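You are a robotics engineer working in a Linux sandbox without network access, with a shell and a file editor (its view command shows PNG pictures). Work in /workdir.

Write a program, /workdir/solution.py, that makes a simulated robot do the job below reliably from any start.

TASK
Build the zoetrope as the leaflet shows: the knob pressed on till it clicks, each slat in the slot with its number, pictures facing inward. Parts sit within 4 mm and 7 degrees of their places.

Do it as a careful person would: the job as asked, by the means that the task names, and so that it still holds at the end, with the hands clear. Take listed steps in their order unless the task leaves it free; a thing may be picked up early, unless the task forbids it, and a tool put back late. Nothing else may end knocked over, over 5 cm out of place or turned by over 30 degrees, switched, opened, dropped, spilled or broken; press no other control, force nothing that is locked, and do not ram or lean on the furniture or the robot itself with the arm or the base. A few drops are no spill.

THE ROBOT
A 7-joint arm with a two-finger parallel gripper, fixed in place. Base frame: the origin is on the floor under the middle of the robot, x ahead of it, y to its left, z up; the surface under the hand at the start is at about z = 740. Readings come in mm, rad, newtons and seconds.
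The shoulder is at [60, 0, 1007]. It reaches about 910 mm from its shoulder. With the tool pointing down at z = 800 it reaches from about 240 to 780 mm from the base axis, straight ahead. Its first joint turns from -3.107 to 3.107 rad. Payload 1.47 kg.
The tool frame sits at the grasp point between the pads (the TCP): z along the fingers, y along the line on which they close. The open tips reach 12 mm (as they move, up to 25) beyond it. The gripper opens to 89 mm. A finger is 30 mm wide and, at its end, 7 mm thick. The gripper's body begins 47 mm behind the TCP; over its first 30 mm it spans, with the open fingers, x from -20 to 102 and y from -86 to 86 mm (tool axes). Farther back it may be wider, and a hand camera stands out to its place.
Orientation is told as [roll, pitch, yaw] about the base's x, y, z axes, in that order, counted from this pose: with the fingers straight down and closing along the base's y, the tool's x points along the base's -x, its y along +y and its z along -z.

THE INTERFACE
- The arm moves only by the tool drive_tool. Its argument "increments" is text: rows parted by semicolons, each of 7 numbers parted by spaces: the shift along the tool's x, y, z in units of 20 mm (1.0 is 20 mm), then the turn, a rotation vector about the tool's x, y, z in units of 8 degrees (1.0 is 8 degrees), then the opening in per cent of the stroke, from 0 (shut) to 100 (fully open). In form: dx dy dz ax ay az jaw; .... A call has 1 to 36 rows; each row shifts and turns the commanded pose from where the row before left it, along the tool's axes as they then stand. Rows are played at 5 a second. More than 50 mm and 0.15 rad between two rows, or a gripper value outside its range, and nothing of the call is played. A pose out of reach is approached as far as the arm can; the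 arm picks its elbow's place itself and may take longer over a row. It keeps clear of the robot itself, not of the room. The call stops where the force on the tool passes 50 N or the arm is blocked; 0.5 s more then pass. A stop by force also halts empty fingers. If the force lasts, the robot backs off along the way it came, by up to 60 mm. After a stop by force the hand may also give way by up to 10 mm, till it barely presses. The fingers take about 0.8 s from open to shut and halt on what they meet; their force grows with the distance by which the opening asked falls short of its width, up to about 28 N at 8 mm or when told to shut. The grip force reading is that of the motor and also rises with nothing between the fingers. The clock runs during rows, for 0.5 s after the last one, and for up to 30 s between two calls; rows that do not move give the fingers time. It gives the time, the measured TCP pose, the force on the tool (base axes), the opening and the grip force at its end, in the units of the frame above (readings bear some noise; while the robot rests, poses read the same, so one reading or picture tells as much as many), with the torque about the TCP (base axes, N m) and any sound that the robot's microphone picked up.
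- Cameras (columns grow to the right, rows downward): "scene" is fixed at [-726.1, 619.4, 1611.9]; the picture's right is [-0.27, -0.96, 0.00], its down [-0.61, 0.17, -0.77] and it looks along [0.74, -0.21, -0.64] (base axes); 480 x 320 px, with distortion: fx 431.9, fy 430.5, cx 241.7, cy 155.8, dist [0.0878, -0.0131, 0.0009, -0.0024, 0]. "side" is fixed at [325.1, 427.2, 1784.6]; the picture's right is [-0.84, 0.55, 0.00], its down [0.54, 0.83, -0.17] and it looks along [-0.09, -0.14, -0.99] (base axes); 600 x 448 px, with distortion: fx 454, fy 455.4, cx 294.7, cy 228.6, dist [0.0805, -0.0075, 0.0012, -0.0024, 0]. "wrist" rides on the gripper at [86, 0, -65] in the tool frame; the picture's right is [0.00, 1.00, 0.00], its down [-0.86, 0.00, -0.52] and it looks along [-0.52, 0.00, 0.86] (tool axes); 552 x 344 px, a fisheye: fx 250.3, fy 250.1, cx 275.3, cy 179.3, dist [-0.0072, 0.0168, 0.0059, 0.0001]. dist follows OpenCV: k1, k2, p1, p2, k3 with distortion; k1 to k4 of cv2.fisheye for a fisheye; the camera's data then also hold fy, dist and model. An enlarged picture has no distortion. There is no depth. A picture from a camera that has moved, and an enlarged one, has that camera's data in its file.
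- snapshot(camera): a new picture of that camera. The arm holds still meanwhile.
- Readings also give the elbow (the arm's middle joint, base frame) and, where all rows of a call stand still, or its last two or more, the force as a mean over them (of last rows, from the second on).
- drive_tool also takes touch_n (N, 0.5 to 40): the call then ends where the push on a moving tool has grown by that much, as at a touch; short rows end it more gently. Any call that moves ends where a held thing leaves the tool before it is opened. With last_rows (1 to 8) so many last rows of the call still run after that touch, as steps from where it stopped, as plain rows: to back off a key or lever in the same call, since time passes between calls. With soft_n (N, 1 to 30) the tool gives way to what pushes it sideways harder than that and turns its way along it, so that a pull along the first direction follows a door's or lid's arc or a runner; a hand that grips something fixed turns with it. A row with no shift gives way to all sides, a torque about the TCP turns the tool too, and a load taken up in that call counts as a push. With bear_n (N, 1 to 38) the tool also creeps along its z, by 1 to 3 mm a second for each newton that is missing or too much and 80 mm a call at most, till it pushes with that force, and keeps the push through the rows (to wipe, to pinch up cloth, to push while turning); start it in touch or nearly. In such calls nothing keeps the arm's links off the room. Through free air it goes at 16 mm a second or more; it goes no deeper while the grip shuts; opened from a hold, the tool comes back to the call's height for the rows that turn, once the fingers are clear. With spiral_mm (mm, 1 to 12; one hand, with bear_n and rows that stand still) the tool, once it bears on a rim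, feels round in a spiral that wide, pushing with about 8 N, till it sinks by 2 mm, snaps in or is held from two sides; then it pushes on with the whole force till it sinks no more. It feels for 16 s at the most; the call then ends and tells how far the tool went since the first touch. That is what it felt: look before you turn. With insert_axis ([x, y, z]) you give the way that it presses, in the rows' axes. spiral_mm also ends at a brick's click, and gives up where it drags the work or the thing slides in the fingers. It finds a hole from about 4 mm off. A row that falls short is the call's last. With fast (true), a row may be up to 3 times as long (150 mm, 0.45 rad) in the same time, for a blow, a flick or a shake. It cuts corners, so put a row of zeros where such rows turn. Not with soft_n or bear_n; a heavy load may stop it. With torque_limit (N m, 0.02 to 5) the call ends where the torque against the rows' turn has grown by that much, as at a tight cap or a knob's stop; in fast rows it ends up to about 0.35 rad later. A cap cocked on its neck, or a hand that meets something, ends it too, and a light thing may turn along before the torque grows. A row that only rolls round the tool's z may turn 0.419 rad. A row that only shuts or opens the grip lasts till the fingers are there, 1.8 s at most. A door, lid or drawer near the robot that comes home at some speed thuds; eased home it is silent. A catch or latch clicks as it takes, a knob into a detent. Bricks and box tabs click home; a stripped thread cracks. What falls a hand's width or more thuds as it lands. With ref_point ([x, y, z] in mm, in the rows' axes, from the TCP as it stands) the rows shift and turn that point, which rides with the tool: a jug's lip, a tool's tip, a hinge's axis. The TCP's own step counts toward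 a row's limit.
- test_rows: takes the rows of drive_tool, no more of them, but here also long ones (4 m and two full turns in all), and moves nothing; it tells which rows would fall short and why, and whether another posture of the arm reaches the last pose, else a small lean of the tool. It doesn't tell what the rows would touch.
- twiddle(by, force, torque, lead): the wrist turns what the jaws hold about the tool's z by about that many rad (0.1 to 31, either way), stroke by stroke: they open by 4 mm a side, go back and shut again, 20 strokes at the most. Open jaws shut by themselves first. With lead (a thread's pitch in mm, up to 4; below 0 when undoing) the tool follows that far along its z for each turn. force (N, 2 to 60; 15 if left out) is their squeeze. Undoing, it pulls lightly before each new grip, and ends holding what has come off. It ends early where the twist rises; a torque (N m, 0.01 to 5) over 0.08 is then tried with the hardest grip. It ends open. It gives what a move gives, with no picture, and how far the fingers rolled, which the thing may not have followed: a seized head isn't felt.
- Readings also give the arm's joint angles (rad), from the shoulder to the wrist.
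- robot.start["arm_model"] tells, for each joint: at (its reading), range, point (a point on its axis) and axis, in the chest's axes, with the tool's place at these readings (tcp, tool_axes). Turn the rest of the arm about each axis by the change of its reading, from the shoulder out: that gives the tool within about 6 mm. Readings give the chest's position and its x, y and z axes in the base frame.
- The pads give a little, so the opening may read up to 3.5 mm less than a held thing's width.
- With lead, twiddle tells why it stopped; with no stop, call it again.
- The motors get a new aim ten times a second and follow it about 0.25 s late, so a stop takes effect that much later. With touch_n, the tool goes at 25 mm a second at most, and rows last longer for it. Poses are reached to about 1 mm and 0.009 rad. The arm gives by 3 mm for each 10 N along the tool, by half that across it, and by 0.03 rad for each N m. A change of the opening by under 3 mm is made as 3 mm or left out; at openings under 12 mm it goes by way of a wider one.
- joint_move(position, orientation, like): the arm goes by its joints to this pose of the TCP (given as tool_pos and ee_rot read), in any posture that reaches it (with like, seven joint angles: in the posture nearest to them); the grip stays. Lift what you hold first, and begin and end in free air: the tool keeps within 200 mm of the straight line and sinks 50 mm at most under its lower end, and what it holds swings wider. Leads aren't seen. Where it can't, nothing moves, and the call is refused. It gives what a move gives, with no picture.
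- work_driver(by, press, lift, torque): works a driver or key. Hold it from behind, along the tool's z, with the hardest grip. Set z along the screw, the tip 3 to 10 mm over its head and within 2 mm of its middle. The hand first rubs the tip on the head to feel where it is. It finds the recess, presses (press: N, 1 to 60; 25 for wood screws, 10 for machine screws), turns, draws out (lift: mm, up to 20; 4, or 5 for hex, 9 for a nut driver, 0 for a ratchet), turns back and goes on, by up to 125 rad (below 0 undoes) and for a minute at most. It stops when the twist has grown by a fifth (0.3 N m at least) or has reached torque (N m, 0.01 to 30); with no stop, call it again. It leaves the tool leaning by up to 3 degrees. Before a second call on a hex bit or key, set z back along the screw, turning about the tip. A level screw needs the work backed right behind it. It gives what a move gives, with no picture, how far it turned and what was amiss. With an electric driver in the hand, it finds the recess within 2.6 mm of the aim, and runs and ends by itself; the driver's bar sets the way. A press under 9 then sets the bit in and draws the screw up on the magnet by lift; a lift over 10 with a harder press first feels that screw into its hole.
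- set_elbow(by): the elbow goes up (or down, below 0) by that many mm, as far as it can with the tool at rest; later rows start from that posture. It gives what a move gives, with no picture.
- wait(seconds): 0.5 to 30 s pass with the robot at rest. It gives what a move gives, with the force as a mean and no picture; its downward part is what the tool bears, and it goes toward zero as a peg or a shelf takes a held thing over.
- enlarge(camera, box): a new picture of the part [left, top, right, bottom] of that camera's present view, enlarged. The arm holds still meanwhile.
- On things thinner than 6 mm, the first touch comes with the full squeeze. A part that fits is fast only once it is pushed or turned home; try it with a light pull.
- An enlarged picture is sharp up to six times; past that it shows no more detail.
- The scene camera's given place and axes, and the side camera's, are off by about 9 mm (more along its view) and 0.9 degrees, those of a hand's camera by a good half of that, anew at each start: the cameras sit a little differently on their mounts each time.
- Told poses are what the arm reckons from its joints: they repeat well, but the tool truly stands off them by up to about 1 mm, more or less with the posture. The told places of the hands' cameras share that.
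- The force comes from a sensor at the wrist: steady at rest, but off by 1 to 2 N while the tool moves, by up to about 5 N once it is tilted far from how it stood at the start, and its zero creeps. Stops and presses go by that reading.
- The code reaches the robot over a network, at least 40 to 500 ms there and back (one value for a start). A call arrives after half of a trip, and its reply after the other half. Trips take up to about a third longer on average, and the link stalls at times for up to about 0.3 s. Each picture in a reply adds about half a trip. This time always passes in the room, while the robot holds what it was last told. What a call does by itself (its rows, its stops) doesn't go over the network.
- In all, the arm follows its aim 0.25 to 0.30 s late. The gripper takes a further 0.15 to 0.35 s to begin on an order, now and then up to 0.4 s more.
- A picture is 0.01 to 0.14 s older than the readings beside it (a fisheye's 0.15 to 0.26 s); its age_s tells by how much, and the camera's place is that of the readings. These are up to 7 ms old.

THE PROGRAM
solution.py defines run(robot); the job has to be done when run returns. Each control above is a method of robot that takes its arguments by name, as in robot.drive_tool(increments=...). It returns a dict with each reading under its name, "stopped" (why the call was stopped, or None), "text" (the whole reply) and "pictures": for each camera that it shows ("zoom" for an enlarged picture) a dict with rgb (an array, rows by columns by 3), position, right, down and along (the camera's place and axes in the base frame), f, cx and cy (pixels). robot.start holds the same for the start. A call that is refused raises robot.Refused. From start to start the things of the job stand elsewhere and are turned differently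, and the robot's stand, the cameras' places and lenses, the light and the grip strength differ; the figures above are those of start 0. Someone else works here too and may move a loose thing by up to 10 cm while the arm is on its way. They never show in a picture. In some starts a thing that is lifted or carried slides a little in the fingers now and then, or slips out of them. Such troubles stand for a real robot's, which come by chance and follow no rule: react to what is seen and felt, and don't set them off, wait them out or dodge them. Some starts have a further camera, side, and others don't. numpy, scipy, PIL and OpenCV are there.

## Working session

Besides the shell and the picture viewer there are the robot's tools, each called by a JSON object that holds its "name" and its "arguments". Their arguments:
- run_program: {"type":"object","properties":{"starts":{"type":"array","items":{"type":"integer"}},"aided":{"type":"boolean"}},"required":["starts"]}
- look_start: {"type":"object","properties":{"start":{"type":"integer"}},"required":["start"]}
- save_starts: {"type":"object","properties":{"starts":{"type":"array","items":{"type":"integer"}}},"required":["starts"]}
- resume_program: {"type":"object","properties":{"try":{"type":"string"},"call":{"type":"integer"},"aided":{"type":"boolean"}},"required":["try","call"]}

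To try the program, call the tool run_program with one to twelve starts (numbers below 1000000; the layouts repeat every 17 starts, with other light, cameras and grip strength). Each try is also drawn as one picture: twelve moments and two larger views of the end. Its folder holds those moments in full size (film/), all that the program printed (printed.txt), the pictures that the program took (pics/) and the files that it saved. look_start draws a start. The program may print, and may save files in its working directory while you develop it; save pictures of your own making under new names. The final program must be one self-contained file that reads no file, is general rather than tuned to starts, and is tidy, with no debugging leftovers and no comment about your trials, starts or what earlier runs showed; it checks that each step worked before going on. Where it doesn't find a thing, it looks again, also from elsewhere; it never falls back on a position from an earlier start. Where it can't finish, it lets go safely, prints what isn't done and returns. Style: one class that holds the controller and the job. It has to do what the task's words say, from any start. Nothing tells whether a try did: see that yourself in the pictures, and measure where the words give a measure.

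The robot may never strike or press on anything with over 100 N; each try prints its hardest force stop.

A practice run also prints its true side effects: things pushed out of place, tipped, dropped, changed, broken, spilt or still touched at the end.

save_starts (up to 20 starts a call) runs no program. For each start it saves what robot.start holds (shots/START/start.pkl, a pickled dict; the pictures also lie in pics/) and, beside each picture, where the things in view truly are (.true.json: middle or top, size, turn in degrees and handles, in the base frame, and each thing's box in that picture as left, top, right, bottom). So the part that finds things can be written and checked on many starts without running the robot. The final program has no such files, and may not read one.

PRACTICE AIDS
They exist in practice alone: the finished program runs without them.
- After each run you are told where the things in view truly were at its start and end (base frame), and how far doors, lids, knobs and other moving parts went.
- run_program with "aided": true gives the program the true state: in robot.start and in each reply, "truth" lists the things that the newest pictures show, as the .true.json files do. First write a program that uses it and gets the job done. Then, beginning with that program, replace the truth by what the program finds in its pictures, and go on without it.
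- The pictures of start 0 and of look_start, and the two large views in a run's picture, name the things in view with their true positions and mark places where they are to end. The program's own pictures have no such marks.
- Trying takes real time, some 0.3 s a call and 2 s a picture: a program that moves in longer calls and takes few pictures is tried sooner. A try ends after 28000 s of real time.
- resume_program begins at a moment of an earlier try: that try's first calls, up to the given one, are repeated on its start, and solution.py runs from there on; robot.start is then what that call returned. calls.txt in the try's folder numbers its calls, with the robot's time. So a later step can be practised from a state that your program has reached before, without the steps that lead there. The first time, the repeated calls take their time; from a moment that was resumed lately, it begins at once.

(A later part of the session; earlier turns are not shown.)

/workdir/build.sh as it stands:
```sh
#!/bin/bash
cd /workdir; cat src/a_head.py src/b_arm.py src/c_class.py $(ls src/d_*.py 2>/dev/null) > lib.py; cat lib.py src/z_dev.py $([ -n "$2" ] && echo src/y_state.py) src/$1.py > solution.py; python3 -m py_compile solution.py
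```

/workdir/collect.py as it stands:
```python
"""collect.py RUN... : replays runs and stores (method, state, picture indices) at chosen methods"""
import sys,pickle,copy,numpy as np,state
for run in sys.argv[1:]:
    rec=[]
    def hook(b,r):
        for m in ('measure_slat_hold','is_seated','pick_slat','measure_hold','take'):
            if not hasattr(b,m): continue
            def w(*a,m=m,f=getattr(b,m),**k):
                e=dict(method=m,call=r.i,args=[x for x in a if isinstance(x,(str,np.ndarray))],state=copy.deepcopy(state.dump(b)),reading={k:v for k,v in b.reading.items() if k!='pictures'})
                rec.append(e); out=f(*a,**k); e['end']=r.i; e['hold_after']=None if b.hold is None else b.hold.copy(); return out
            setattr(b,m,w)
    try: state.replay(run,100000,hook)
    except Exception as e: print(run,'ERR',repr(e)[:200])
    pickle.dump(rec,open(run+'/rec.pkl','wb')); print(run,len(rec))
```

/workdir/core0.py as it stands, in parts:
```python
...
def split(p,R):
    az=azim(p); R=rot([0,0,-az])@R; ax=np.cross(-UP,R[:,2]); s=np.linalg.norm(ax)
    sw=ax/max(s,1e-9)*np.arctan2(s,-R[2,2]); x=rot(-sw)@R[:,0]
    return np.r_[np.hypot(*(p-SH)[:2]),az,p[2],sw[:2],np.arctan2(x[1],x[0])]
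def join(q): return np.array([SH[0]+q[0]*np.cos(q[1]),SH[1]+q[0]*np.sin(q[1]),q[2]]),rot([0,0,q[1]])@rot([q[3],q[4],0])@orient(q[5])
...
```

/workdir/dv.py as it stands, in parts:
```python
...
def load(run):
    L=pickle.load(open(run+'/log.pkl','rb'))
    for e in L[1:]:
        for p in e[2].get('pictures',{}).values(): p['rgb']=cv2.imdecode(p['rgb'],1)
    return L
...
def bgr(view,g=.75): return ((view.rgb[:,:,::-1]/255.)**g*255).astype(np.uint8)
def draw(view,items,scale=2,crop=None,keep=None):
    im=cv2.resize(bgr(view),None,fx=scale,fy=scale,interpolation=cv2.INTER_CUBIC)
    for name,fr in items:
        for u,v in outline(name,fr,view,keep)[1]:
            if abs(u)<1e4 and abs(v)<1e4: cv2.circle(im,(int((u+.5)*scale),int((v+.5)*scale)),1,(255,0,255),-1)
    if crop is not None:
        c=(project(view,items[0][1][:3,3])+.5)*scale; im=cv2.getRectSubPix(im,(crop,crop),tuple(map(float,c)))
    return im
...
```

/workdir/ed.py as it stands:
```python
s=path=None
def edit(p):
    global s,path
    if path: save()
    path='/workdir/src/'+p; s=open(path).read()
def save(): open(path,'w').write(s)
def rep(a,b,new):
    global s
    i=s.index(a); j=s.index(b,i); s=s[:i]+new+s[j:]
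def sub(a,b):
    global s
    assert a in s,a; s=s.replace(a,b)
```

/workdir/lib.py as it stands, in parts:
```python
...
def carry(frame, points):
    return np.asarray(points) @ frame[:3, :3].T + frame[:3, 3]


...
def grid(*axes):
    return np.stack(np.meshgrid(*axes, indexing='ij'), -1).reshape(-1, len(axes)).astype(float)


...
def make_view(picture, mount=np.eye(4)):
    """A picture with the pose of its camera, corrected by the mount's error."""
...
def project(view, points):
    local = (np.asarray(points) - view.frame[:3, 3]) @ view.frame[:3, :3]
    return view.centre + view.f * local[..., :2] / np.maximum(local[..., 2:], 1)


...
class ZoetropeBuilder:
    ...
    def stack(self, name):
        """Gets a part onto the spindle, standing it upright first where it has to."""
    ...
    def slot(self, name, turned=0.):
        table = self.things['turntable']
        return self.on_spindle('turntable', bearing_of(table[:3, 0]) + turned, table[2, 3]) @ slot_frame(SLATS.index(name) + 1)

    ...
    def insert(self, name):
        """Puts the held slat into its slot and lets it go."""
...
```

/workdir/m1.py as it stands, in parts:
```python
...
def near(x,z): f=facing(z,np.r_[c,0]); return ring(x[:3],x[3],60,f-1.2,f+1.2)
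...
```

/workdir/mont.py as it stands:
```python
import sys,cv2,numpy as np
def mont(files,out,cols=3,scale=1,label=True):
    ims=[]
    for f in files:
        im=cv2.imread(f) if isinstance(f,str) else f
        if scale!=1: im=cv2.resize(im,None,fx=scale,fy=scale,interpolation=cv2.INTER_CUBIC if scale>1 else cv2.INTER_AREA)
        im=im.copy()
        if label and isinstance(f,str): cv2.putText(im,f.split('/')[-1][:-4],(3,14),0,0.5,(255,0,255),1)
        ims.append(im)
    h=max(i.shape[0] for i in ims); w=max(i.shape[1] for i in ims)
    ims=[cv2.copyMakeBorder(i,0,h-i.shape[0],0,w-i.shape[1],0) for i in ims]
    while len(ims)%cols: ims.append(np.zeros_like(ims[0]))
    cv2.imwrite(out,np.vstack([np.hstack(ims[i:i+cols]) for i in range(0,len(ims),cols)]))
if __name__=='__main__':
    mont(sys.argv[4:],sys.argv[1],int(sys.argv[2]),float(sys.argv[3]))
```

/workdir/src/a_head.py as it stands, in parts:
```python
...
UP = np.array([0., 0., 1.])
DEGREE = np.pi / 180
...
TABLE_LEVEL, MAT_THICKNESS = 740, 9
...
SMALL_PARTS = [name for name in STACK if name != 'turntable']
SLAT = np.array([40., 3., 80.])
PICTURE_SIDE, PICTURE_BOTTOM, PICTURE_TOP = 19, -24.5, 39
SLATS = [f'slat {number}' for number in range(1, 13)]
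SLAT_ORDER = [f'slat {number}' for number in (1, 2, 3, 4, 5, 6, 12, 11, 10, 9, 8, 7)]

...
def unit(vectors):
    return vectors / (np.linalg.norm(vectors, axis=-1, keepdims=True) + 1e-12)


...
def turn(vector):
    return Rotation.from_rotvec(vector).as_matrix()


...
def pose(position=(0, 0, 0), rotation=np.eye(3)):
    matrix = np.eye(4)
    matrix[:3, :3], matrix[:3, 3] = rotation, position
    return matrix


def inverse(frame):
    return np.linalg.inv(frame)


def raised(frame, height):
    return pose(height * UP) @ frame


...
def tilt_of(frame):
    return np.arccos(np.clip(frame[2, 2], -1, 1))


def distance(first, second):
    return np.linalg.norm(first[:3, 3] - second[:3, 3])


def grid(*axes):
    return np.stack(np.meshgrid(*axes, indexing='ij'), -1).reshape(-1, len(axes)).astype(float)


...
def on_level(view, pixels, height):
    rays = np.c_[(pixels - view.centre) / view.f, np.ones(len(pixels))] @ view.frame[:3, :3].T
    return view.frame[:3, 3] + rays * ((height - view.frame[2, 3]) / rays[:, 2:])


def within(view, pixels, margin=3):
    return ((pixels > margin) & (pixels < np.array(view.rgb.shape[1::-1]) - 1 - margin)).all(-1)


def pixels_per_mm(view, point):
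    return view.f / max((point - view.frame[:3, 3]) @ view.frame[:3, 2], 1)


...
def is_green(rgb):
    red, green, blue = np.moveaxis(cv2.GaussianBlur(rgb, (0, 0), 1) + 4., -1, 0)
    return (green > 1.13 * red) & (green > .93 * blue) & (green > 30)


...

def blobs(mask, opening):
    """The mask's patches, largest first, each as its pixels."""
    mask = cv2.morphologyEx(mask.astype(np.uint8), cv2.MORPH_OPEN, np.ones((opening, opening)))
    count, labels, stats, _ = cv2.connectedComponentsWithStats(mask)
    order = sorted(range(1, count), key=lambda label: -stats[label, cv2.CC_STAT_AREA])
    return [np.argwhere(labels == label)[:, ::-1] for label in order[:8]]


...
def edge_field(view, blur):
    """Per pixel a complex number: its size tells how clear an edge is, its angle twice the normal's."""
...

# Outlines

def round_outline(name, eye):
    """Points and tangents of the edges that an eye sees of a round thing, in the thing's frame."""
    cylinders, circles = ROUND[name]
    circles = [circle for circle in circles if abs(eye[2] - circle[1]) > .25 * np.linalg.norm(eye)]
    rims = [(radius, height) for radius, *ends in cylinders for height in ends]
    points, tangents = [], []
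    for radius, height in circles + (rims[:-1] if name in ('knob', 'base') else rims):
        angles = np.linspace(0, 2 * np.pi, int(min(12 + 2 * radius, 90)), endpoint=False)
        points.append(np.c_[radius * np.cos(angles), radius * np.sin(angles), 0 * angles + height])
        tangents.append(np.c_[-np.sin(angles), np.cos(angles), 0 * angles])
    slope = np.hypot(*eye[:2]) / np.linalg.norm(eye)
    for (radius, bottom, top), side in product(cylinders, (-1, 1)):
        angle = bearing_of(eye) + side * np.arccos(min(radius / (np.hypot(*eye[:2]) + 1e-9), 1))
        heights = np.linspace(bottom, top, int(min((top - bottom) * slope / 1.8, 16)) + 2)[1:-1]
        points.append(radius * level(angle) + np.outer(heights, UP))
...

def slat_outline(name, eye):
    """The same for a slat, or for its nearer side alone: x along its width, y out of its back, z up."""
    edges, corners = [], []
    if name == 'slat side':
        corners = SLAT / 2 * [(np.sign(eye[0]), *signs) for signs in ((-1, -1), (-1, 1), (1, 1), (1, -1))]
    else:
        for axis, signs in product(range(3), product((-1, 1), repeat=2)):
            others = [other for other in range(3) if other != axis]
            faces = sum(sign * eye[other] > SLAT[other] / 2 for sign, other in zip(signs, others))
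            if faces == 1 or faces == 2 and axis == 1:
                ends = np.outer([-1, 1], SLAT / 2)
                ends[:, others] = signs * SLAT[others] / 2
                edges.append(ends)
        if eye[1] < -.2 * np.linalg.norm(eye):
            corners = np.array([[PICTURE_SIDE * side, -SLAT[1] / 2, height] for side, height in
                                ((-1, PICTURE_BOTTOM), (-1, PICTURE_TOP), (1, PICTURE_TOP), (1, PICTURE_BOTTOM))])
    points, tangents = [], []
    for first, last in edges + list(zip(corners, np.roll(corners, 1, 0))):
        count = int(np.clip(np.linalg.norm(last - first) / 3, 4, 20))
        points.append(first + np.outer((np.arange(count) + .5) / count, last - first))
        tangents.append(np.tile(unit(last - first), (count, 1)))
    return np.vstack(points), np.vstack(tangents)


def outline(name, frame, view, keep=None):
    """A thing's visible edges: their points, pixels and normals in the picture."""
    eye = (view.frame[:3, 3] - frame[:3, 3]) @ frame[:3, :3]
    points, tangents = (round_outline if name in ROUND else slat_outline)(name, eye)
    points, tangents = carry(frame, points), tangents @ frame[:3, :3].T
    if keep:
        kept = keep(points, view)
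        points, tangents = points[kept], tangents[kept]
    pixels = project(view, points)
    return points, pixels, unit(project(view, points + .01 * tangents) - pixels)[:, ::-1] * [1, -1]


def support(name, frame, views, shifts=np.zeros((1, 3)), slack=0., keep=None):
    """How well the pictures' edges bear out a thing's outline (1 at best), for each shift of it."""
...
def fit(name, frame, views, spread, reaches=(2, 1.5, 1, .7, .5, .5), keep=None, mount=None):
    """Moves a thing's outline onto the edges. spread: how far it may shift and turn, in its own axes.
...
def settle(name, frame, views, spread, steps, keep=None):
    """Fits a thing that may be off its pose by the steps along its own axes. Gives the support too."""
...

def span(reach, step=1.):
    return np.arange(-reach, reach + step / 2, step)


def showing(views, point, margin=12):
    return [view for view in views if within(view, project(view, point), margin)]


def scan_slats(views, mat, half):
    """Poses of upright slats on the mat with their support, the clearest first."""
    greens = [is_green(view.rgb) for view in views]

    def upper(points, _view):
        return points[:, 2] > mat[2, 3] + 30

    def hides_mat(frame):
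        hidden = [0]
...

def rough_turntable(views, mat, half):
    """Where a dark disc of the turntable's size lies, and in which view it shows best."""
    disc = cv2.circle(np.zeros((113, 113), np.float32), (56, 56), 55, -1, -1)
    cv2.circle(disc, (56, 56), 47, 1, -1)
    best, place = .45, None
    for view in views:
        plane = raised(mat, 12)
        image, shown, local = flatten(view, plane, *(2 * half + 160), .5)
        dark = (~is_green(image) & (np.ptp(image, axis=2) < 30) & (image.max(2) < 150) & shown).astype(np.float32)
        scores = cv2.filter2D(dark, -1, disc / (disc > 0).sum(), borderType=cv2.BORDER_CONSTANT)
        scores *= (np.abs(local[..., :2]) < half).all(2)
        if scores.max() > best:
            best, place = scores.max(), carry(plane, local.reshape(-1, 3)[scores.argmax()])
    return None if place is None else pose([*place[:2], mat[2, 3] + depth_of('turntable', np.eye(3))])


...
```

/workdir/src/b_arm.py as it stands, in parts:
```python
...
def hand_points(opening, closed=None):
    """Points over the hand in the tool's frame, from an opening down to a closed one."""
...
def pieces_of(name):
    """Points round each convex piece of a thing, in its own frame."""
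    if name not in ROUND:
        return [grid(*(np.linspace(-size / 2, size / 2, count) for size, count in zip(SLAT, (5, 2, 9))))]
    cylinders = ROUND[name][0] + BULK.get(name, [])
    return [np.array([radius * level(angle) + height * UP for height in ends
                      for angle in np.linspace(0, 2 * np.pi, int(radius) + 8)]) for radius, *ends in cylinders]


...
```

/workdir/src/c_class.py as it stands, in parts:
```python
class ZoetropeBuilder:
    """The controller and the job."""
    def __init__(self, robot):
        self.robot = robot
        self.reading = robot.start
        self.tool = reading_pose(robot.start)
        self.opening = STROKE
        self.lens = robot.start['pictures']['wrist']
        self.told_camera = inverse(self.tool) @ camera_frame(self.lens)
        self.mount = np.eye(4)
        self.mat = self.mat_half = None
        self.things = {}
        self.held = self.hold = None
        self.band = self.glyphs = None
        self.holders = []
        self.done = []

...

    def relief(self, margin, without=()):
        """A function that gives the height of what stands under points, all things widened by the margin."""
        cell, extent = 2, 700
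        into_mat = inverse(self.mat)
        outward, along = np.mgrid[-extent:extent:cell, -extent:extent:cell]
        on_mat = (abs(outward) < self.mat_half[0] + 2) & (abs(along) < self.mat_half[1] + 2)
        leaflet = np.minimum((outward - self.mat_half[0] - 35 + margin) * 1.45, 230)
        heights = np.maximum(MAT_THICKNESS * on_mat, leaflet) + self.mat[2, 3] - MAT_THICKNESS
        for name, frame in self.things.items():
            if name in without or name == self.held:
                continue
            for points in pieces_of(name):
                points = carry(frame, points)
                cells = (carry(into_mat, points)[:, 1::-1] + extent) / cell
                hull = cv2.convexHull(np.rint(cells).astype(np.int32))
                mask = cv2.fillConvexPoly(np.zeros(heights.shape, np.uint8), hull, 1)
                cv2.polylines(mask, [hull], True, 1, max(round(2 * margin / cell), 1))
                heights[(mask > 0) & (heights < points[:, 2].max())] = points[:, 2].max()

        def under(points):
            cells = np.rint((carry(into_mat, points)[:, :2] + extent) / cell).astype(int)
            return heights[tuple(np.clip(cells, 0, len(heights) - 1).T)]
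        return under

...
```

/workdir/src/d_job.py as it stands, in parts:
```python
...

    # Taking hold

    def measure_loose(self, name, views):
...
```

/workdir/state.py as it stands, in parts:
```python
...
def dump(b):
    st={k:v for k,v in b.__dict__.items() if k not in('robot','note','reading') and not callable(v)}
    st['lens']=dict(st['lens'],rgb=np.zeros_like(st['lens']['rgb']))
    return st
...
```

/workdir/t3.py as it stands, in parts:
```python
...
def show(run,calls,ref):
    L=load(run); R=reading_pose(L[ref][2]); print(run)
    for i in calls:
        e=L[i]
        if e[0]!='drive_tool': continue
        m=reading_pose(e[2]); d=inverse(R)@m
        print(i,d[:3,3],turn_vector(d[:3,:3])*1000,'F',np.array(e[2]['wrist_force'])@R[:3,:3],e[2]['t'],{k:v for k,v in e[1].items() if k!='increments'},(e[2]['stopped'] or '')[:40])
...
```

```bash
cd /workdir && grep -E "^\[[0-9]+\] (slat slat|hold slat|seated slat|hold [a-z]+ )" runs/013_start13/notes.txt | cut -c1-120 | head -60; cat > /tmp/h3.py <<'EOF'
import sys; sys.path.insert(0,'/workdir')
from dv import *
D=[e for e in pickle.load(open('/tmp/D.pkl','rb')) if e['method']=='measure_slat_hold']
ims=[]
for k in (0,4,6,8,13,15,20,21,30):
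    e=D[k]; im=e['pic']['rgb']; s=e['state']; v=make_view(e['pic'],s['mount']); f=e['tool']@s['hold']; sg=np.sign(s['hold'][0,0])
    c=project(v,carry(f,[sg*20,0,30])).astype(int)
    im=im[max(c[1]-170,0):c[1]+130,c[0]-45:c[0]+45]; im=np.clip((im[:,:,::-1]/110.)**.7*255,0,255).astype(np.uint8)
    im=cv2.resize(im,(180,600),interpolation=cv2.INTER_CUBIC); cv2.putText(im,str(k+1),(5,20),0,.7,(0,0,255),2); ims.append(im)
cv2.imwrite('v/m.png',np.hstack(ims))
EOF
python3 /tmp/h3.py
```

```text
[61] hold collar 0.88 0.88 [-0.19 -0.3   0.59] [ 0.  0. -0.]
[77] hold bearing 0.95 0.95 [ 0.    0.36 -0.02] [-0.    0.01 -0.  ]
[105] hold turntable 0.75 0.75 [-0.35  0.79 -0.12] [ 0.07  0.04 -0.09]
[121] hold weight 0.86 0.86 [ 0.24  0.65 -0.22] [-0.02  0.03  0.  ]
[137] hold sleeve 0.87 0.87 [ 0.15  0.63 -0.03] [0.   0.02 0.  ]
[152] hold knob 0.86 0.86 [-0.2   0.69  0.44] [-0.    0.02 -0.  ]
[167] slat slat 1 0.82 [0.85 0.42 0.  ] [-0.4  -0.04 -0.28]
[173] hold slat 1 0.90 0.90 [ 0.99 -0.71  0.38] [-0.02 -0.5   0.  ]
[181] seated slat 1 0.86 [-2.44 -0.64  0.54] [0.49 0.54 0.13]
[183] slat slat 2 0.84 [ 0.98  0.54 -0.01] [ 0.53 -0.06  0.01]
[189] hold slat 2 0.89 0.89 [ 0.24 -0.9   1.6 ] [-0.02 -0.79  0.  ]
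[197] seated slat 2 0.78 [-1.85 -0.19  0.14] [ 0.44  0.07 -0.32]
[199] slat slat 3 0.75 [0.18 0.45 0.  ] [-0.27  0.03  0.04]
[205] hold slat 3 0.86 0.86 [ 0.16 -0.71 -0.8 ] [-0.02  0.05 -0.  ]
[213] seated slat 3 0.74 [1.93 3.33 0.39] [-5.83 -0.49 -0.78]
[215] slat slat 4 0.93 [ 0.94  0.94 -0.01] [ 0.51 -0.06  0.01]
[222] hold slat 4 0.94 0.94 [ 0.94 -1.06  1.04] [ 0.06 -0.79  0.  ]
[230] seated slat 4 0.66 [0.04 1.1  0.25] [-1.58 -0.39 -0.06]
[232] slat slat 5 0.72 [-3.25  4.38 -0.04] [ 0.55 -0.03  0.01]
[238] hold slat 5 0.36 0.63 [  0.19  -0.31 -10.27] [ 0.04 -0.28  0.  ]
[246] seated slat 5 0.29 [ 2.02 -0.31 -2.02] [ 1.83 -0.14 -0.37]
[248] slat slat 6 0.60 [-0.38  1.33  0.01] [-0.35 -0.01 -0.41]
[254] hold slat 6 0.73 0.73 [ 1.14  0.67 -0.83] [ 0.13 -0.36  0.  ]
[262] seated slat 6 0.92 [-1.19 -0.37 -1.1 ] [-0.52  0.75 -0.34]
[264] slat slat 12 0.74 [-3.39  4.79 -0.02] [0.22 0.03 0.29]
[270] hold slat 12 0.65 0.76 [ 0.37 -0.65 -4.23] [ 0.11 -1.05  0.  ]
[278] seated slat 12 0.80 [ 2.32 -1.87  0.58] [ 1.53  0.1  -1.28]
[280] slat slat 11 0.63 [0.16 0.29 0.  ] [-0.77  0.02 -1.  ]
[286] hold slat 11 0.86 0.86 [0.06 0.42 0.18] [0.09 0.32 0.  ]
[294] seated slat 11 0.65 [ 0.98 -3.31  0.02] [ 5.52  0.19 -0.39]
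[296] slat slat 10 0.87 [-4.4   4.6  -0.07] [ 0.9  -0.04  0.06]
[302] hold slat 10 0.32 0.49 [ 0.08  0.09 -4.84] [ 0.09 -0.2   0.  ]
[312] hold slat 10 0.32 0.45 [ 0.    0.05 -5.38] [ 0.08 -0.06 -0.  ]
[322] hold slat 10 0.31 0.47 [ 0.   -0.01 -4.75] [0.04 0.15 0.  ]
[332] hold slat 10 0.35 0.50 [ 0.07  0.31 -5.42] [ 0.09 -0.3  -0.  ]
[340] seated slat 10 0.80 [ 0.59 -3.46 -0.24] [ 5.34  0.51 -1.34]
[342] slat slat 9 0.61 [-0.75 -0.11 -0.  ] [-0.37 -0.01 -0.35]
[348] hold slat 9 0.77 0.77 [0.95 0.93 1.32] [0.1  0.69 0.  ]
[356] seated slat 9 0.67 [-0.33 -3.22 -0.61] [ 5.58  0.8  -0.24]
[358] slat slat 8 0.84 [-4.3   4.31 -0.07] [ 1.04 -0.06  0.05]
[364] hold slat 8 0.39 0.56 [ 0.58  0.97 -4.21] [-0.52 -4.17 -0.02]
[374] hold slat 8 0.58 0.58 [ 0.99 -0.17  1.43] [0.4  0.17 0.  ]
[382] seated slat 8 0.90 [ 0.95  0.96 -0.48] [-1.84  0.61 -0.45]
[384] slat slat 7 0.81 [-3.95  5.13 -0.04] [ 0.56 -0.05 -0.24]
[390] hold slat 7 0.34 0.58 [ 0.33  0.69 -1.52] [ 0.71 -8.34  0.05]
[398] seated slat 7 0.93 [ 0.37  2.72 -0.19] [-5.42  0.36 -0.87]
```

View /workdir/v/m.png

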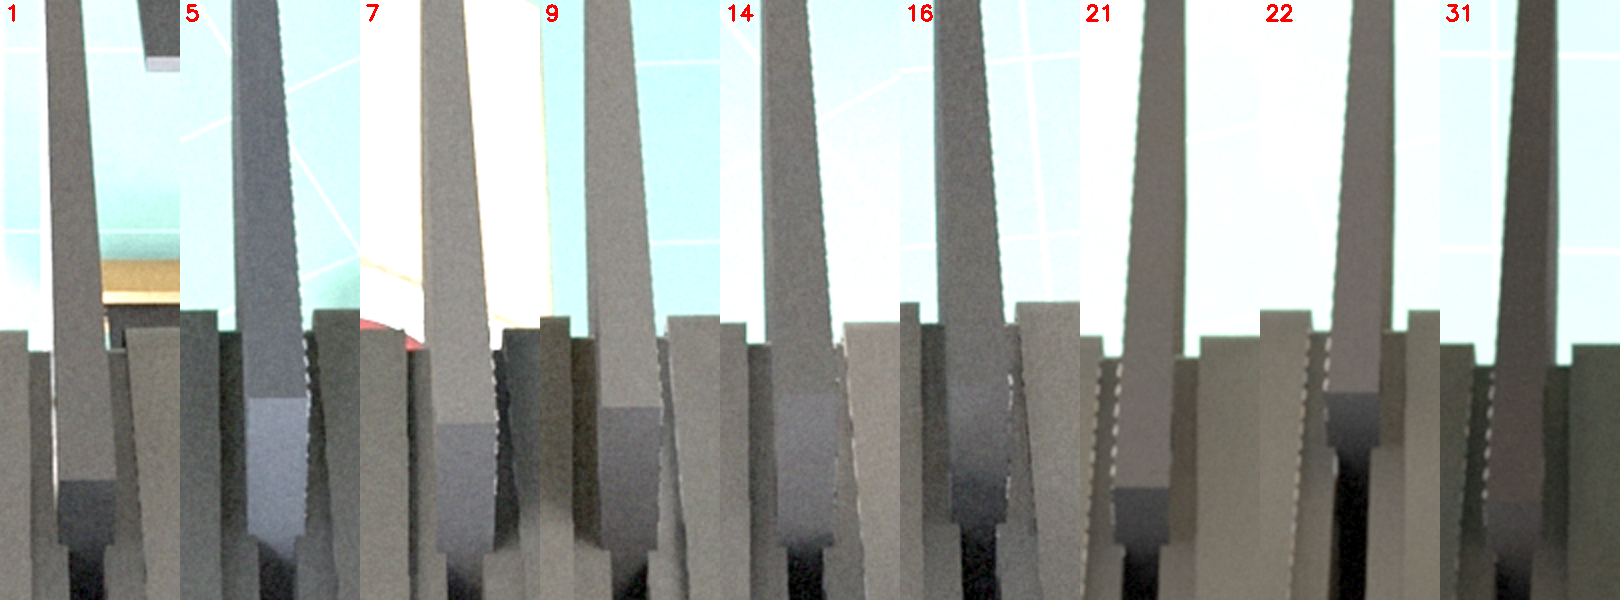

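```bash
cd /workdir && cat > /tmp/h4.py <<'EOF'
import sys; sys.path.insert(0,'/workdir')
from dv import *
D=[e for e in pickle.load(open('/tmp/D.pkl','rb')) if e['method']=='pick_slat']
ims=[]
for k in (0,3,4,5,6,8,10,11):
    e=D[k]; s=e['state']; v=make_view(e['pic'],s['mount']); f=s['things'][e['args'][0]]
    im=bgr(v).copy()
    im=cv2.resize(im,None,fx=1.6,fy=1.6,interpolation=cv2.INTER_CUBIC)
    for u,w in project(v,carry(f,grid([-20,20],[-1.5,1.5],[-40,40]))): cv2.circle(im,(int((u+.5)*1.6),int((w+.5)*1.6)),2,(255,0,255),-1)
    c=int(project(v,f[:3,3])[0]*1.6); im=im[100:800,c-110:c+110].copy(); cv2.putText(im,e['args'][0],(5,20),0,.7,(0,0,255),2); ims.append(im)
cv2.imwrite('v/m.png',np.hstack(ims))
EOF
python3 /tmp/h4.py
```

```text
(no output)
```

View /workdir/v/m.png

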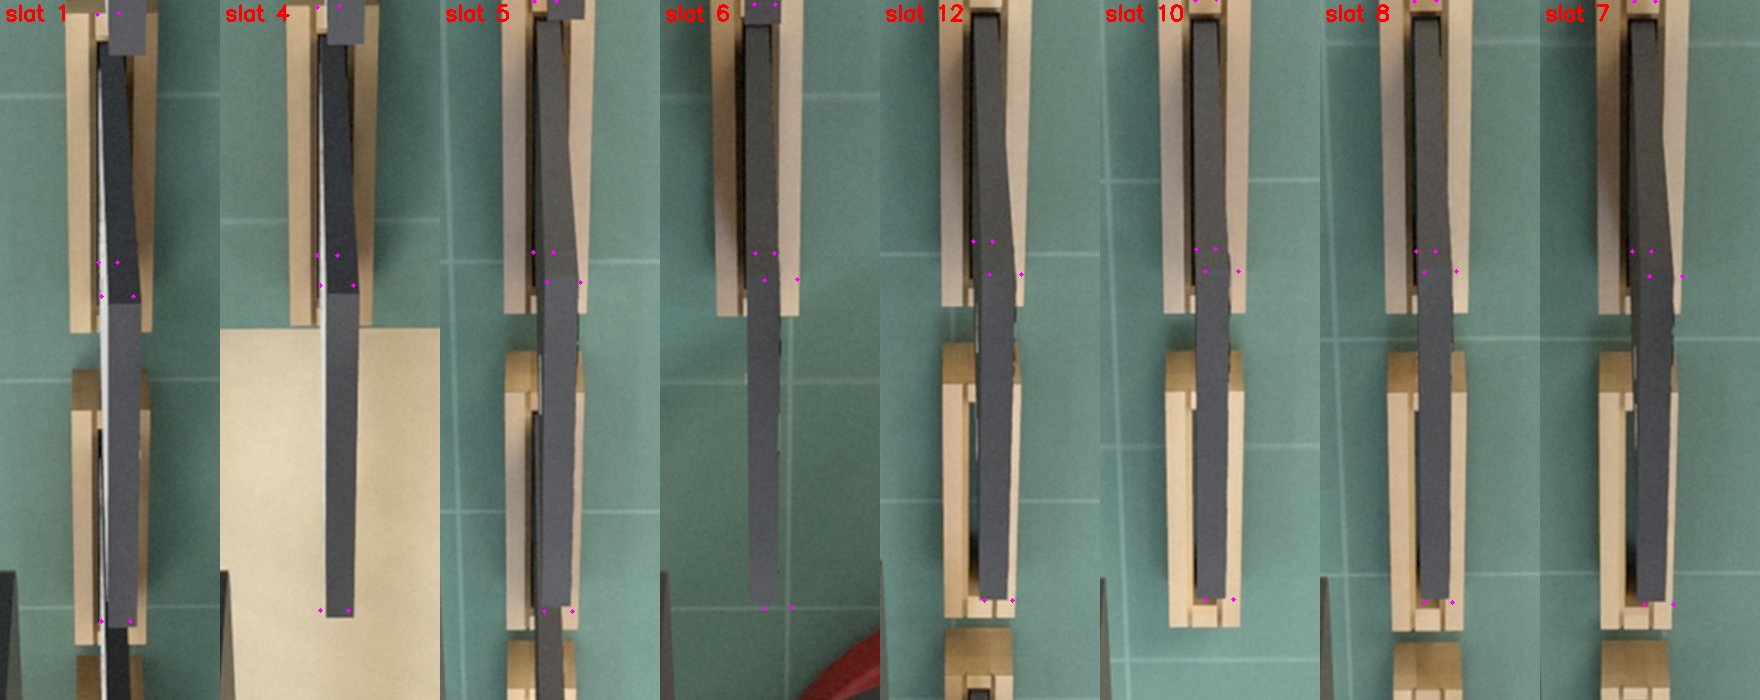

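```bash
cd /workdir
cat > /tmp/e1.py <<'EOF'
from ed import *
edit('a_head.py')
sub("SLAT = np.array([40., 3., 80.])","SLAT, HOLDER = np.array([40., 3., 80.]), np.array([50., 13.5, 12.])")
sub('''def blobs(''','''def is_plain(rgb):
    """Black, grey or white, under any light."""
    red, green, blue = np.moveaxis(cv2.GaussianBlur(rgb, (0, 0), 1) + 10., -1, 0)
    return (green < 1.1 * red) & (red < 1.2 * blue) & (red < 1.15 * green)


def sample(image, view, points, outside=0):
    """What an image of the view's size holds where the points show."""
    pixels = project(view, points)
    shown = within(view, pixels)
    columns, rows = np.moveaxis(np.rint(pixels * shown[..., None]).astype(int), -1, 0)
    return np.where(shown, image[rows, columns], outside)


def silhouette(view, pieces):
    """The pixels that convex pieces cover, each given by its points."""
    mask = np.zeros(view.rgb.shape[:2], np.uint8)
    for points in pieces:
        points = points[(points - view.frame[:3, 3]) @ view.frame[:3, 2] > 10]
        if len(points):
            cv2.fillConvexPoly(mask, cv2.convexHull(np.rint(project(view, points)).astype(np.int32)), 1)
    return mask > 0


def blobs(''')
sub('''def grid(*axes):
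    return np.stack(np.meshgrid(*axes, indexing='ij'), -1).reshape(-1, len(axes)).astype(float)
''','''def span(reach, step=1.):
    return np.arange(-reach, reach + step / 2, step)


def grid(*axes):
    return np.stack(np.meshgrid(*axes, indexing='ij'), -1).reshape(-1, len(axes)).astype(float)


def corners_of(size):
    return grid(*[(-.5, .5)] * 3) * size


def best_of(trials):
    """The one of the tuples that begins with the highest score."""
    return max(trials, key=lambda trial: trial[0])
''')
rep("def span(reach, step=1.):\n    return np.arange(-reach, reach + step / 2, step)\n\n\ndef showing","def showing",'''def settle_standing(frame, view, steps, keep):
    """The same for a slat that stands in a slot, in which it may lean."""
    foot, plain = pose((5 - SLAT[2] / 2) * UP), is_plain(view.rgb)
    shifts = grid(*steps) @ frame[:3, :3].T
    inner = grid(span(18, 6), span(1, 2), [0, 39.5])
    trials = []
    for lean in span(7, .35) * DEGREE:
        leaning = frame @ foot @ pose(rotation=turn([lean, 0, 0])) @ inverse(foot)
        scores = support('slat', leaning, [view], shifts, .3, keep)
        scores *= .5 + .5 * sample(plain, view, carry(leaning, inner) + shifts[:, None]).mean(1)
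        trials.append((scores.max(), pose(shifts[scores.argmax()]) @ leaning))
    return best_of(trials)


def settle_hanging(frame, view):
    """Fits a slat in the fingers by the narrow side that it shows: its long edges, then its two ends."""
    score, across = settle('slat side', frame, [view], [.001, 2, .001, .02, .001, .001], ([0], span(2, .4), [0]))
    frame = across if score > .3 else frame
    side = np.sign(carry(inverse(frame), view.frame[:3, 3])[0])
    ends = grid([side * SLAT[0] / 2], span(.7, .7), span(SLAT[2] / 2, SLAT[2]))
    along = unit(np.diff(project(view, carry(frame, ends[:2])), axis=0))[0]
    edges = (edge_field(view, 1) * (along @ [1, -1j]) ** 2).real
    shifts = grid(span(3, .2), [0], np.arange(-15, 3, .2))
    scores = sample(edges, view, carry(frame, ends + shifts[:, None])).mean(1)
    return frame @ pose(shifts[np.argmax(scores - .03 * shifts[:, 0] ** 2 - .008 * np.abs(shifts[:, 2]))])


''')
save()
EOF
python3 /tmp/e1.py && ./build.sh x_full && cat > /tmp/h5.py <<'EOF'
import sys; sys.path.insert(0,'/workdir')
from dv import *
D=pickle.load(open('/tmp/D.pkl','rb'))
def f2(a): return ' '.join('%.1f'%x for x in np.ravel(a))
out={'measure_slat_hold':[],'pick_slat':[],'is_seated':[]}
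for e in D:
    s=e['state']; v=make_view(e['pic'],s['mount']); B=ZoetropeBuilder.__new__(ZoetropeBuilder); B.__dict__.update(s)
    if e['method']=='measure_slat_hold':
        f=e['tool']@s['hold']; g=settle_hanging(f,v); st=inverse(f)@g
        out[e['method']].append(f"{e['run'][9:]}/{s['held'][5:]}: {f2(st[:3,3])}")
    elif e['method']=='pick_slat':
        f=s['things'][e['args'][0]]; sc,g=settle_standing(f,v,(span(1.5,.5),span(.5,.5),[0]),B.above_holders); st=inverse(f)@g
        out[e['method']].append(f"{e['run'][9:]}/{e['args'][0][5:]}: {sc:.2f} {f2(carry(st,40*UP)[:2])}")
    else:
        f=B.slot(e['args'][0]); sc,g=settle_standing(f,v,(span(3,.75),span(1,.5),np.arange(-2,8,.7)),lambda p,_:p[:,2]>f[2,3]-22); st=inverse(f)@g
        out[e['method']].append(f"{e['run'][9:]}/{e['args'][0][5:]}: {sc:.2f} {f2(st[:3,3])}")
for k,v in out.items(): print(k); print(' | '.join(x.replace('start','') for x in v))
EOF
time python3 /tmp/h5.py
```

```text
measure_slat_hold
13/1: 1.6 -0.8 -0.6 | 13/2: 1.4 -0.9 -0.4 | 13/3: 0.0 -0.7 -1.0 | 13/4: 1.8 -1.1 -0.6 | 13/5: 0.2 -0.3 -10.6 | 13/6: 0.8 0.6 -1.8 | 13/12: 2.0 -0.7 -1.4 | 13/11: -0.2 0.4 -0.4 | 13/10: 3.0 0.0 -1.6 | 13/10: -0.2 0.0 -10.8 | 13/10: 3.0 -0.0 -1.8 | 13/10: 0.0 0.0 -10.4 | 13/9: -0.2 0.9 -0.6 | 13/8: 0.6 0.3 -9.4 | 13/8: -0.2 0.1 -0.8 | 13/7: 0.2 0.8 -12.0 | 4/1: 1.0 0.7 -1.2 | 4/2: -0.0 0.8 -0.8 | 4/3: -1.4 1.0 -0.2 | 4/4: 0.8 0.3 -1.6 | 3/1: 2.2 -1.3 -0.4 | 3/1: 1.4 0.0 -7.2 | 3/1: 0.0 0.1 0.0 | 3/1: 2.2 -0.0 -6.4 | 3/1: -0.0 -0.1 -0.6 | 6/1: 0.6 -1.0 1.6 | 6/4: 1.0 -0.3 -0.8 | 3/1: 1.8 -1.4 -0.8 | 3/2: 2.2 -1.2 -0.8 | 3/3: 0.6 -1.2 -1.2 | 3/4: -0.2 -0.5 -2.0 | 3/5: 1.2 -0.1 -0.4 | 7/1: -0.2 0.7 -1.2 | 7/4: -2.2 -0.4 -0.4 | 7/12: -0.8 0.7 -0.6 | 14/1: 2.0 -1.3 -0.8 | 14/1: -0.2 0.0 -4.4 | 14/4: 0.2 -0.6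 -2.2 | 14/4: -1.6 -0.6 -3.4
pick_slat
13/1: 0.66 1.0 1.0 | 13/2: 0.64 1.0 0.0 | 13/3: 0.58 -0.0 0.5 | 13/4: 0.73 1.0 0.5 | 13/5: 0.56 1.0 -0.0 | 13/6: 0.48 0.0 1.9 | 13/12: 0.58 0.0 0.5 | 13/11: 0.55 0.5 0.9 | 13/10: 0.58 -0.0 0.9 | 13/9: 0.50 -0.5 -0.0 | 13/8: 0.56 0.5 0.5 | 13/7: 0.54 0.5 0.9 | 4/1: 0.70 0.0 0.5 | 4/2: 0.63 0.5 0.5 | 4/3: 0.75 -0.5 0.5 | 4/4: 0.78 -0.0 0.5 | 4/5: 0.66 -1.0 0.5 | 3/1: 0.70 0.5 0.5 | 6/1: 0.62 -1.0 -0.0 | 6/2: 0.64 -0.5 -0.5 | 6/3: 0.64 -0.5 -0.5 | 6/4: 0.62 -1.0 -0.5 | 6/5: 0.58 -1.0 -0.5 | 6/6: 0.66 -1.0 -0.5 | 3/1: 0.66 0.0 1.0 | 3/2: 0.64 0.5 1.4 | 3/3: 0.72 -0.5 0.5 | 3/4: 0.76 0.5 0.5 | 3/5: 0.61 -0.5 -0.9 | 7/1: 0.62 -0.0 1.0 | 7/2: 0.58 -0.5 0.5 | 7/3: 0.65 -1.0 1.4 | 7/4: 0.47 -1.0 1.4 | 7/5: 0.66 -0.0 1.0 | 7/6: 0.55 -0.0 1.0 | 7/12: 0.64 0.5 1.0 | 7/11: 0.62 -1.5 1.4 | 14/1: 0.56 0.5 -0.5 | 14/2: 0.52 0.0 0.0 | 14/3: 0.59 0.5 0.0 | 14/4: 0.30 -0.0 0.0 | 14/5: 0.52 0.5 0.0
is_seated
13/1: 0.64 -2.2 -0.7 0.8 | 13/2: 0.57 -0.8 -0.2 -2.0 | 13/3: 0.56 0.7 3.4 -1.5 | 13/4: 0.55 0.8 1.4 -0.6 | 13/5: 0.21 -2.2 -2.6 2.0 | 13/6: 0.74 -0.8 -0.6 -1.3 | 13/12: 0.38 0.8 -1.3 -2.0 | 13/11: 0.55 3.0 -2.9 3.4 | 13/10: 0.54 2.2 -3.2 2.1 | 13/9: 0.54 1.5 -2.9 2.0 | 13/8: 0.60 1.5 1.1 -0.6 | 13/7: 0.59 -0.8 3.0 -2.1 | 4/1: 0.52 -1.5 -2.9 -0.7 | 4/2: 0.72 -2.3 3.6 2.0 | 4/3: 0.72 3.0 1.1 5.0 | 4/4: 0.80 -0.8 3.4 -0.1 | 6/1: 0.48 -2.2 -3.1 1.4 | 6/4: 0.38 -0.0 -2.7 -2.1 | 3/1: 0.50 -0.0 3.7 -1.4 | 3/2: 0.67 -1.5 -0.1 0.8 | 3/3: 0.53 1.5 1.8 0.1 | 3/4: 0.76 -3.0 -2.8 5.6 | 7/1: 0.58 -0.8 -3.4 -1.5 | 7/4: 0.60 -0.7 2.1 -0.7 | 7/12: 0.61 -0.0 -1.1 -1.3 | 14/1: 0.52 -0.8 -3.2 2.1 | 14/4: 0.45 -0.8 -2.1 -2.1
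real	0m10.205s
user	0m9.762s
sys	0m0.649s
```

```bash
cd /workdir && cat > /tmp/e1.py <<'EOF'
from ed import *
edit('a_head.py')
rep("def slat_outline(","    points, tangents = [], []\n    for first, last in edges",'''def box_outline(name, eye):
    """The same for a holder, a slat or a slat's nearer side: x along its width, y out of its back, z up."""
    half = size_of(name) / 2
    edges, corners = [], []
    if name == 'slat side':
        corners = half * [(np.sign(eye[0]), *signs) for signs in ((-1, -1), (-1, 1), (1, 1), (1, -1))]
    else:
        for axis, signs in product(range(3), product((-1, 1), repeat=2)):
            others = [other for other in range(3) if other != axis]
            faces = sum(sign * eye[other] > half[other] for sign, other in zip(signs, others))
            if faces == 1 or faces == 2 and axis == 1:
                ends = np.outer([-1, 1], half)
                ends[:, others] = signs * half[others]
                edges.append(ends)
    if name == 'slat' and eye[1] < -.2 * np.linalg.norm(eye):
        corners = np.array([[PICTURE_SIDE * side, -half[1], height] for side, height in
                            ((-1, PICTURE_BOTTOM), (-1, PICTURE_TOP), (1, PICTURE_TOP), (1, PICTURE_BOTTOM))])
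''')
sub("else slat_outline)","else box_outline)")
sub("# Outlines\n","""# Outlines

def size_of(name):
    return HOLDER if name.startswith('holder') else SLAT

""")
sub("SLAT_ORDER =","HOLDERS = [f'holder {number}' for number in range(1, 13)]\nSLAT_ORDER =")
sub('''def rough_turntable(''','''def search_slat(views, evidence, floor, near=None):
    """The pose in which a slat covers most of the evidence for it (1) and least against it (below 0)."""
    seeds = np.vstack([on_level(view, np.argwhere(signs > 0)[:, ::-1], floor + 12) for view, signs in zip(views, evidence)])
    if not len(seeds):
        return 0, None
    random, count = np.random.default_rng(0), 5000
    skin = grid(np.linspace(-19, 19, 6), [0], np.linspace(-39, 39, 11))
    spread = np.array([14, 14, 5, .35, .2, .1])
    places = seeds[random.integers(len(seeds), size=count), :2] if near is None else np.tile(near[:2], (count, 1))
    trials = np.c_[places, random.uniform(-MAT_THICKNESS, 4, count), random.uniform(-np.pi, np.pi, count),
                   random.uniform(-np.pi / 2, np.pi / 2, count).clip(0), np.zeros(count)]
    trials[::10, 2] = random.uniform(0, 70, count // 10)
    trials[::7, 5] = random.uniform(-np.pi / 2, np.pi / 2, len(trials[::7]))
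    for stage in range(12):
        trials += random.normal(size=trials.shape) * spread * .78 ** stage
        trials[:, 2] = trials[:, 2].clip(-MAT_THICKNESS - 2)
        rotations = Rotation.from_euler('ZXY', trials[:, 3:]).as_matrix() @ turn([-np.pi / 2, 0, 0])
        centres = np.c_[trials[:, :2], floor + trials[:, 2] + np.abs(rotations[:, 2]) @ SLAT / 2]
        points = centres[:, None] + skin @ rotations.transpose(0, 2, 1)
        scores = -trials[:, 2].clip(0) / 400
        for view, signs in zip(views, evidence):
            sight = unit(view.frame[:3, 3] - centres)
            area = np.abs(np.einsum('ni,nij->nj', sight, rotations)) @ (SLAT[1] / SLAT)
            scores += sample(signs, view, points).mean(1) * (area + .1)
        order = np.argsort(-scores)
        trials = np.repeat(trials[order[:count // 10]], 10, 0)
    return scores[order[0]], pose(centres[order[0]], rotations[order[0]])


def turn_right_way(frame, views):
    """Of the four like poses of a slat, the one that has its picture and its number where they show."""
    def brightness(frame, view, heights, share):
        points = carry(frame, grid(span(15), [0], np.arange(*heights)))
        return np.percentile(np.log(sample(view.rgb.min(2), view, points) + 20.), share)

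    def likeness(frame):
        total = 0
        for view in showing(views, frame[:3, 3]):
            facing = -unit(view.frame[:3, 3] - frame[:3, 3]) @ frame[:3, 1]
            total += facing * (brightness(frame, view, (-20, 20), 75) - np.log(130))
            total += abs(facing) * (brightness(frame, view, (26, 38), 96) - brightness(frame, view, (-38, -26), 96))
        return total

    return max((frame @ pose(rotation=turn(np.pi * axis)) for axis in np.eye(4, 3)), key=likeness)


def rough_turntable(''')
edit('b_arm.py')
sub("for size, count in zip(SLAT, (5, 2, 9))))]","for size, count in zip(size_of(name), (5, 2, 9))))]")
edit('c_class.py')
rep("        for name, frame in self.things.items():\n            if name in without","        def under(points):",'''        for points in self.bodies(without):
            cells = (carry(into_mat, points)[:, 1::-1] + extent) / cell
            hull = cv2.convexHull(np.rint(cells).astype(np.int32))
            mask = cv2.fillConvexPoly(np.zeros(heights.shape, np.uint8), hull, 1)
            cv2.polylines(mask, [hull], True, 1, max(round(2 * margin / cell), 1))
            heights[(mask > 0) & (heights < points[:, 2].max())] = points[:, 2].max()

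''')
sub('''    def relief(self''','''    def bodies(self, without=()):
        """The convex pieces of all known things. A slat in the drum counts as thicker, since it may lean."""
        return [carry(frame, points * [1, 5 if name in SLATS and name in self.done else 1, 1])
                for name, frame in self.things.items() if name not in without and name != self.held
                for points in pieces_of(name)]

    def relief(self''')
sub("        self.holders = []\n","")
edit('d_job.py')
sub('''    # Taking hold
''','''    def evidence(self, view, without=()):
        """Per pixel: 1 where something colourless shows that is no known thing, below 0 where nothing of the kind lies."""
        tool = view.told @ inverse(self.told_camera)
        hand = hand_points(self.opening)
        fingers = [carry(tool, hand[(hand[:, 2] > -50) & (side * hand[:, 1] > 0)]) for side in (-1, 1)]
        holders = [carry(self.things[name], corners_of(HOLDER)) for name in HOLDERS if name in self.things]
        margin = np.ones((int(5 * pixels_per_mm(view, self.mat[:3, 3])) | 1,) * 2)
        known = cv2.dilate(np.uint8(silhouette(view, self.bodies([*HOLDERS, *without]) + fingers)), margin) > 0
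        rows, columns = view.rgb.shape[:2]
        ground = on_level(view, grid(np.arange(rows), np.arange(columns))[:, ::-1], self.mat[2, 3])
        beyond = (np.abs(carry(inverse(self.mat), ground)[:, :2]) > self.mat_half + [40, 120]).any(1).reshape(rows, columns)
        plain = is_plain(view.rgb)
        new = cv2.morphologyEx(np.uint8(plain & ~known & ~beyond), cv2.MORPH_OPEN, np.ones((5, 5)))
        hiding = (known | silhouette(view, holders)) & ~is_green(view.rgb)
        return new - 1.5 * (~plain & ~hiding)

    # Taking hold
''')
save()
EOF
python3 /tmp/e1.py && ./build.sh x_full && cat > /tmp/f1.py <<'EOF'
import sys; sys.path.insert(0,'/workdir')
from dv import *
import ast
C=[]
for run in 'runs/014_start3 runs/014_start6 runs/014_start7 runs/014_start14'.split():
    L=pickle.load(open(run+'/log.pkl','rb')); R=pickle.load(open(run+'/rec.pkl','rb')); st=R[-1]['state']
    for l in open(run+'/notes.txt'):
        if '] things ' in l:
            i=int(l[1:l.index(']')]); T={k:np.array(v) for k,v in ast.literal_eval(l[l.index('{'):]).items()}
            idx=[j for j in range(i,i-8,-1) if 'zoom' in L[j][2].get('pictures',{})][:2]
            P=[dict(L[j][2]['pictures']['zoom']) for j in idx]
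            for p in P: p['rgb']=cv2.imdecode(p['rgb'],1)
            s=dict(st); s['things']=T; s['held']=None; s['opening']=12; s['done']=[n for n in SLATS if n in T and T[n][2,3]>820]
            for h,f in zip(HOLDERS,st['holders']): T[h]=raised(f,-34)
            C.append((run,L[i][3],s,P))
pickle.dump(C,open('/tmp/C.pkl','wb')); print(len(C))
EOF
python3 /tmp/f1.py; cat > /tmp/f2.py <<'EOF'
import sys; sys.path.insert(0,'/workdir')
from dv import *
C=pickle.load(open('/tmp/C.pkl','rb')); ims=[]; found={}
for run,tag,s,P in C:
    B=ZoetropeBuilder.__new__(ZoetropeBuilder); B.__dict__.update(s); B.things=dict(s['things']); B.things.update(found.setdefault(run,{}))
    V=[make_view(p,s['mount']) for p in P]; t=time.time()
    E=[B.evidence(v) for v in V]; sc,f=search_slat(V,E,B.mat[2,3])
    if f is None: print(run,tag,'none'); continue
    g=turn_right_way(f,V); g=fit('slat',g,V,[3,3,3,.1,.1,.1],(3,2,1.5,1,.7,.5)); su=support('slat',g,V)[0]
    print(run[9:],tag[7:],'%.2f %.2f'%(sc,su),g[:3,3].round(0),'tilt %.0f face %.2f'%(tilt_of(g)/DEGREE,-g[2,1]),'moved %.1f'%distance(f,g),'%.1fs'%(time.time()-t))
    if sc>.25: found[run][tag[7:]]=g
    pair=[]
    for v,e in zip(V,E):
        im=draw(v,[('slat',g)],1); top=project(v,carry(g,[0,0,40])); cv2.circle(im,tuple(top.astype(int).tolist()),4,(0,0,255),-1)
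        c=project(v,g[:3,3]); pair.append(cv2.getRectSubPix(im,(220,220),tuple(map(float,c))))
    ims.append(np.vstack(pair))
while len(ims)%8: ims.append(0*ims[0])
cv2.imwrite('v/m.png',np.vstack([np.hstack(ims[i:i+8]) for i in range(0,len(ims),8)]))
EOF
python3 /tmp/f2.py
```

```text
12
start6 slat 2 1.06 0.20 [454. 415. 763.] tilt 77 face -0.84 moved 1.6 0.8s
start6 slat 3 1.56 0.55 [390. 372. 782.] tilt 40 face -0.65 moved 4.0 0.8s
start6 slat 5 1.97 0.73 [525. 242. 756.] tilt 83 face 0.99 moved 6.1 0.8s
start6 slat 6 0.65 0.59 [506. 429. 787.] tilt 161 face -0.32 moved 3.7 0.8s
start7 slat 2 1.96 0.64 [641. 280. 750.] tilt 90 face 1.00 moved 2.9 0.8s
start7 slat 3 2.00 0.80 [320. 255. 750.] tilt 90 face 1.00 moved 9.6 0.8s
start7 slat 5 1.87 0.63 [426. 158. 758.] tilt 82 face -0.97 moved 9.2 0.8s
start7 slat 6 0.77 0.63 [343. 289. 785.] tilt 10 face -0.17 moved 1.9 0.8s
start7 slat 11 0.54 0.60 [575. 278. 790.] tilt 178 face 0.04 moved 1.7 0.8s
start14 slat 2 0.06 0.07 [352. 468. 779.] tilt 168 face -0.21 moved 1.3 0.8s
start14 slat 3 0.58 0.80 [282. 415. 789.] tilt 1 face -0.01 moved 1.1 0.8s
start14 slat 5 2.10 0.72 [382. 309. 750.] tilt 90 face -1.00 moved 3.5 0.8s
```

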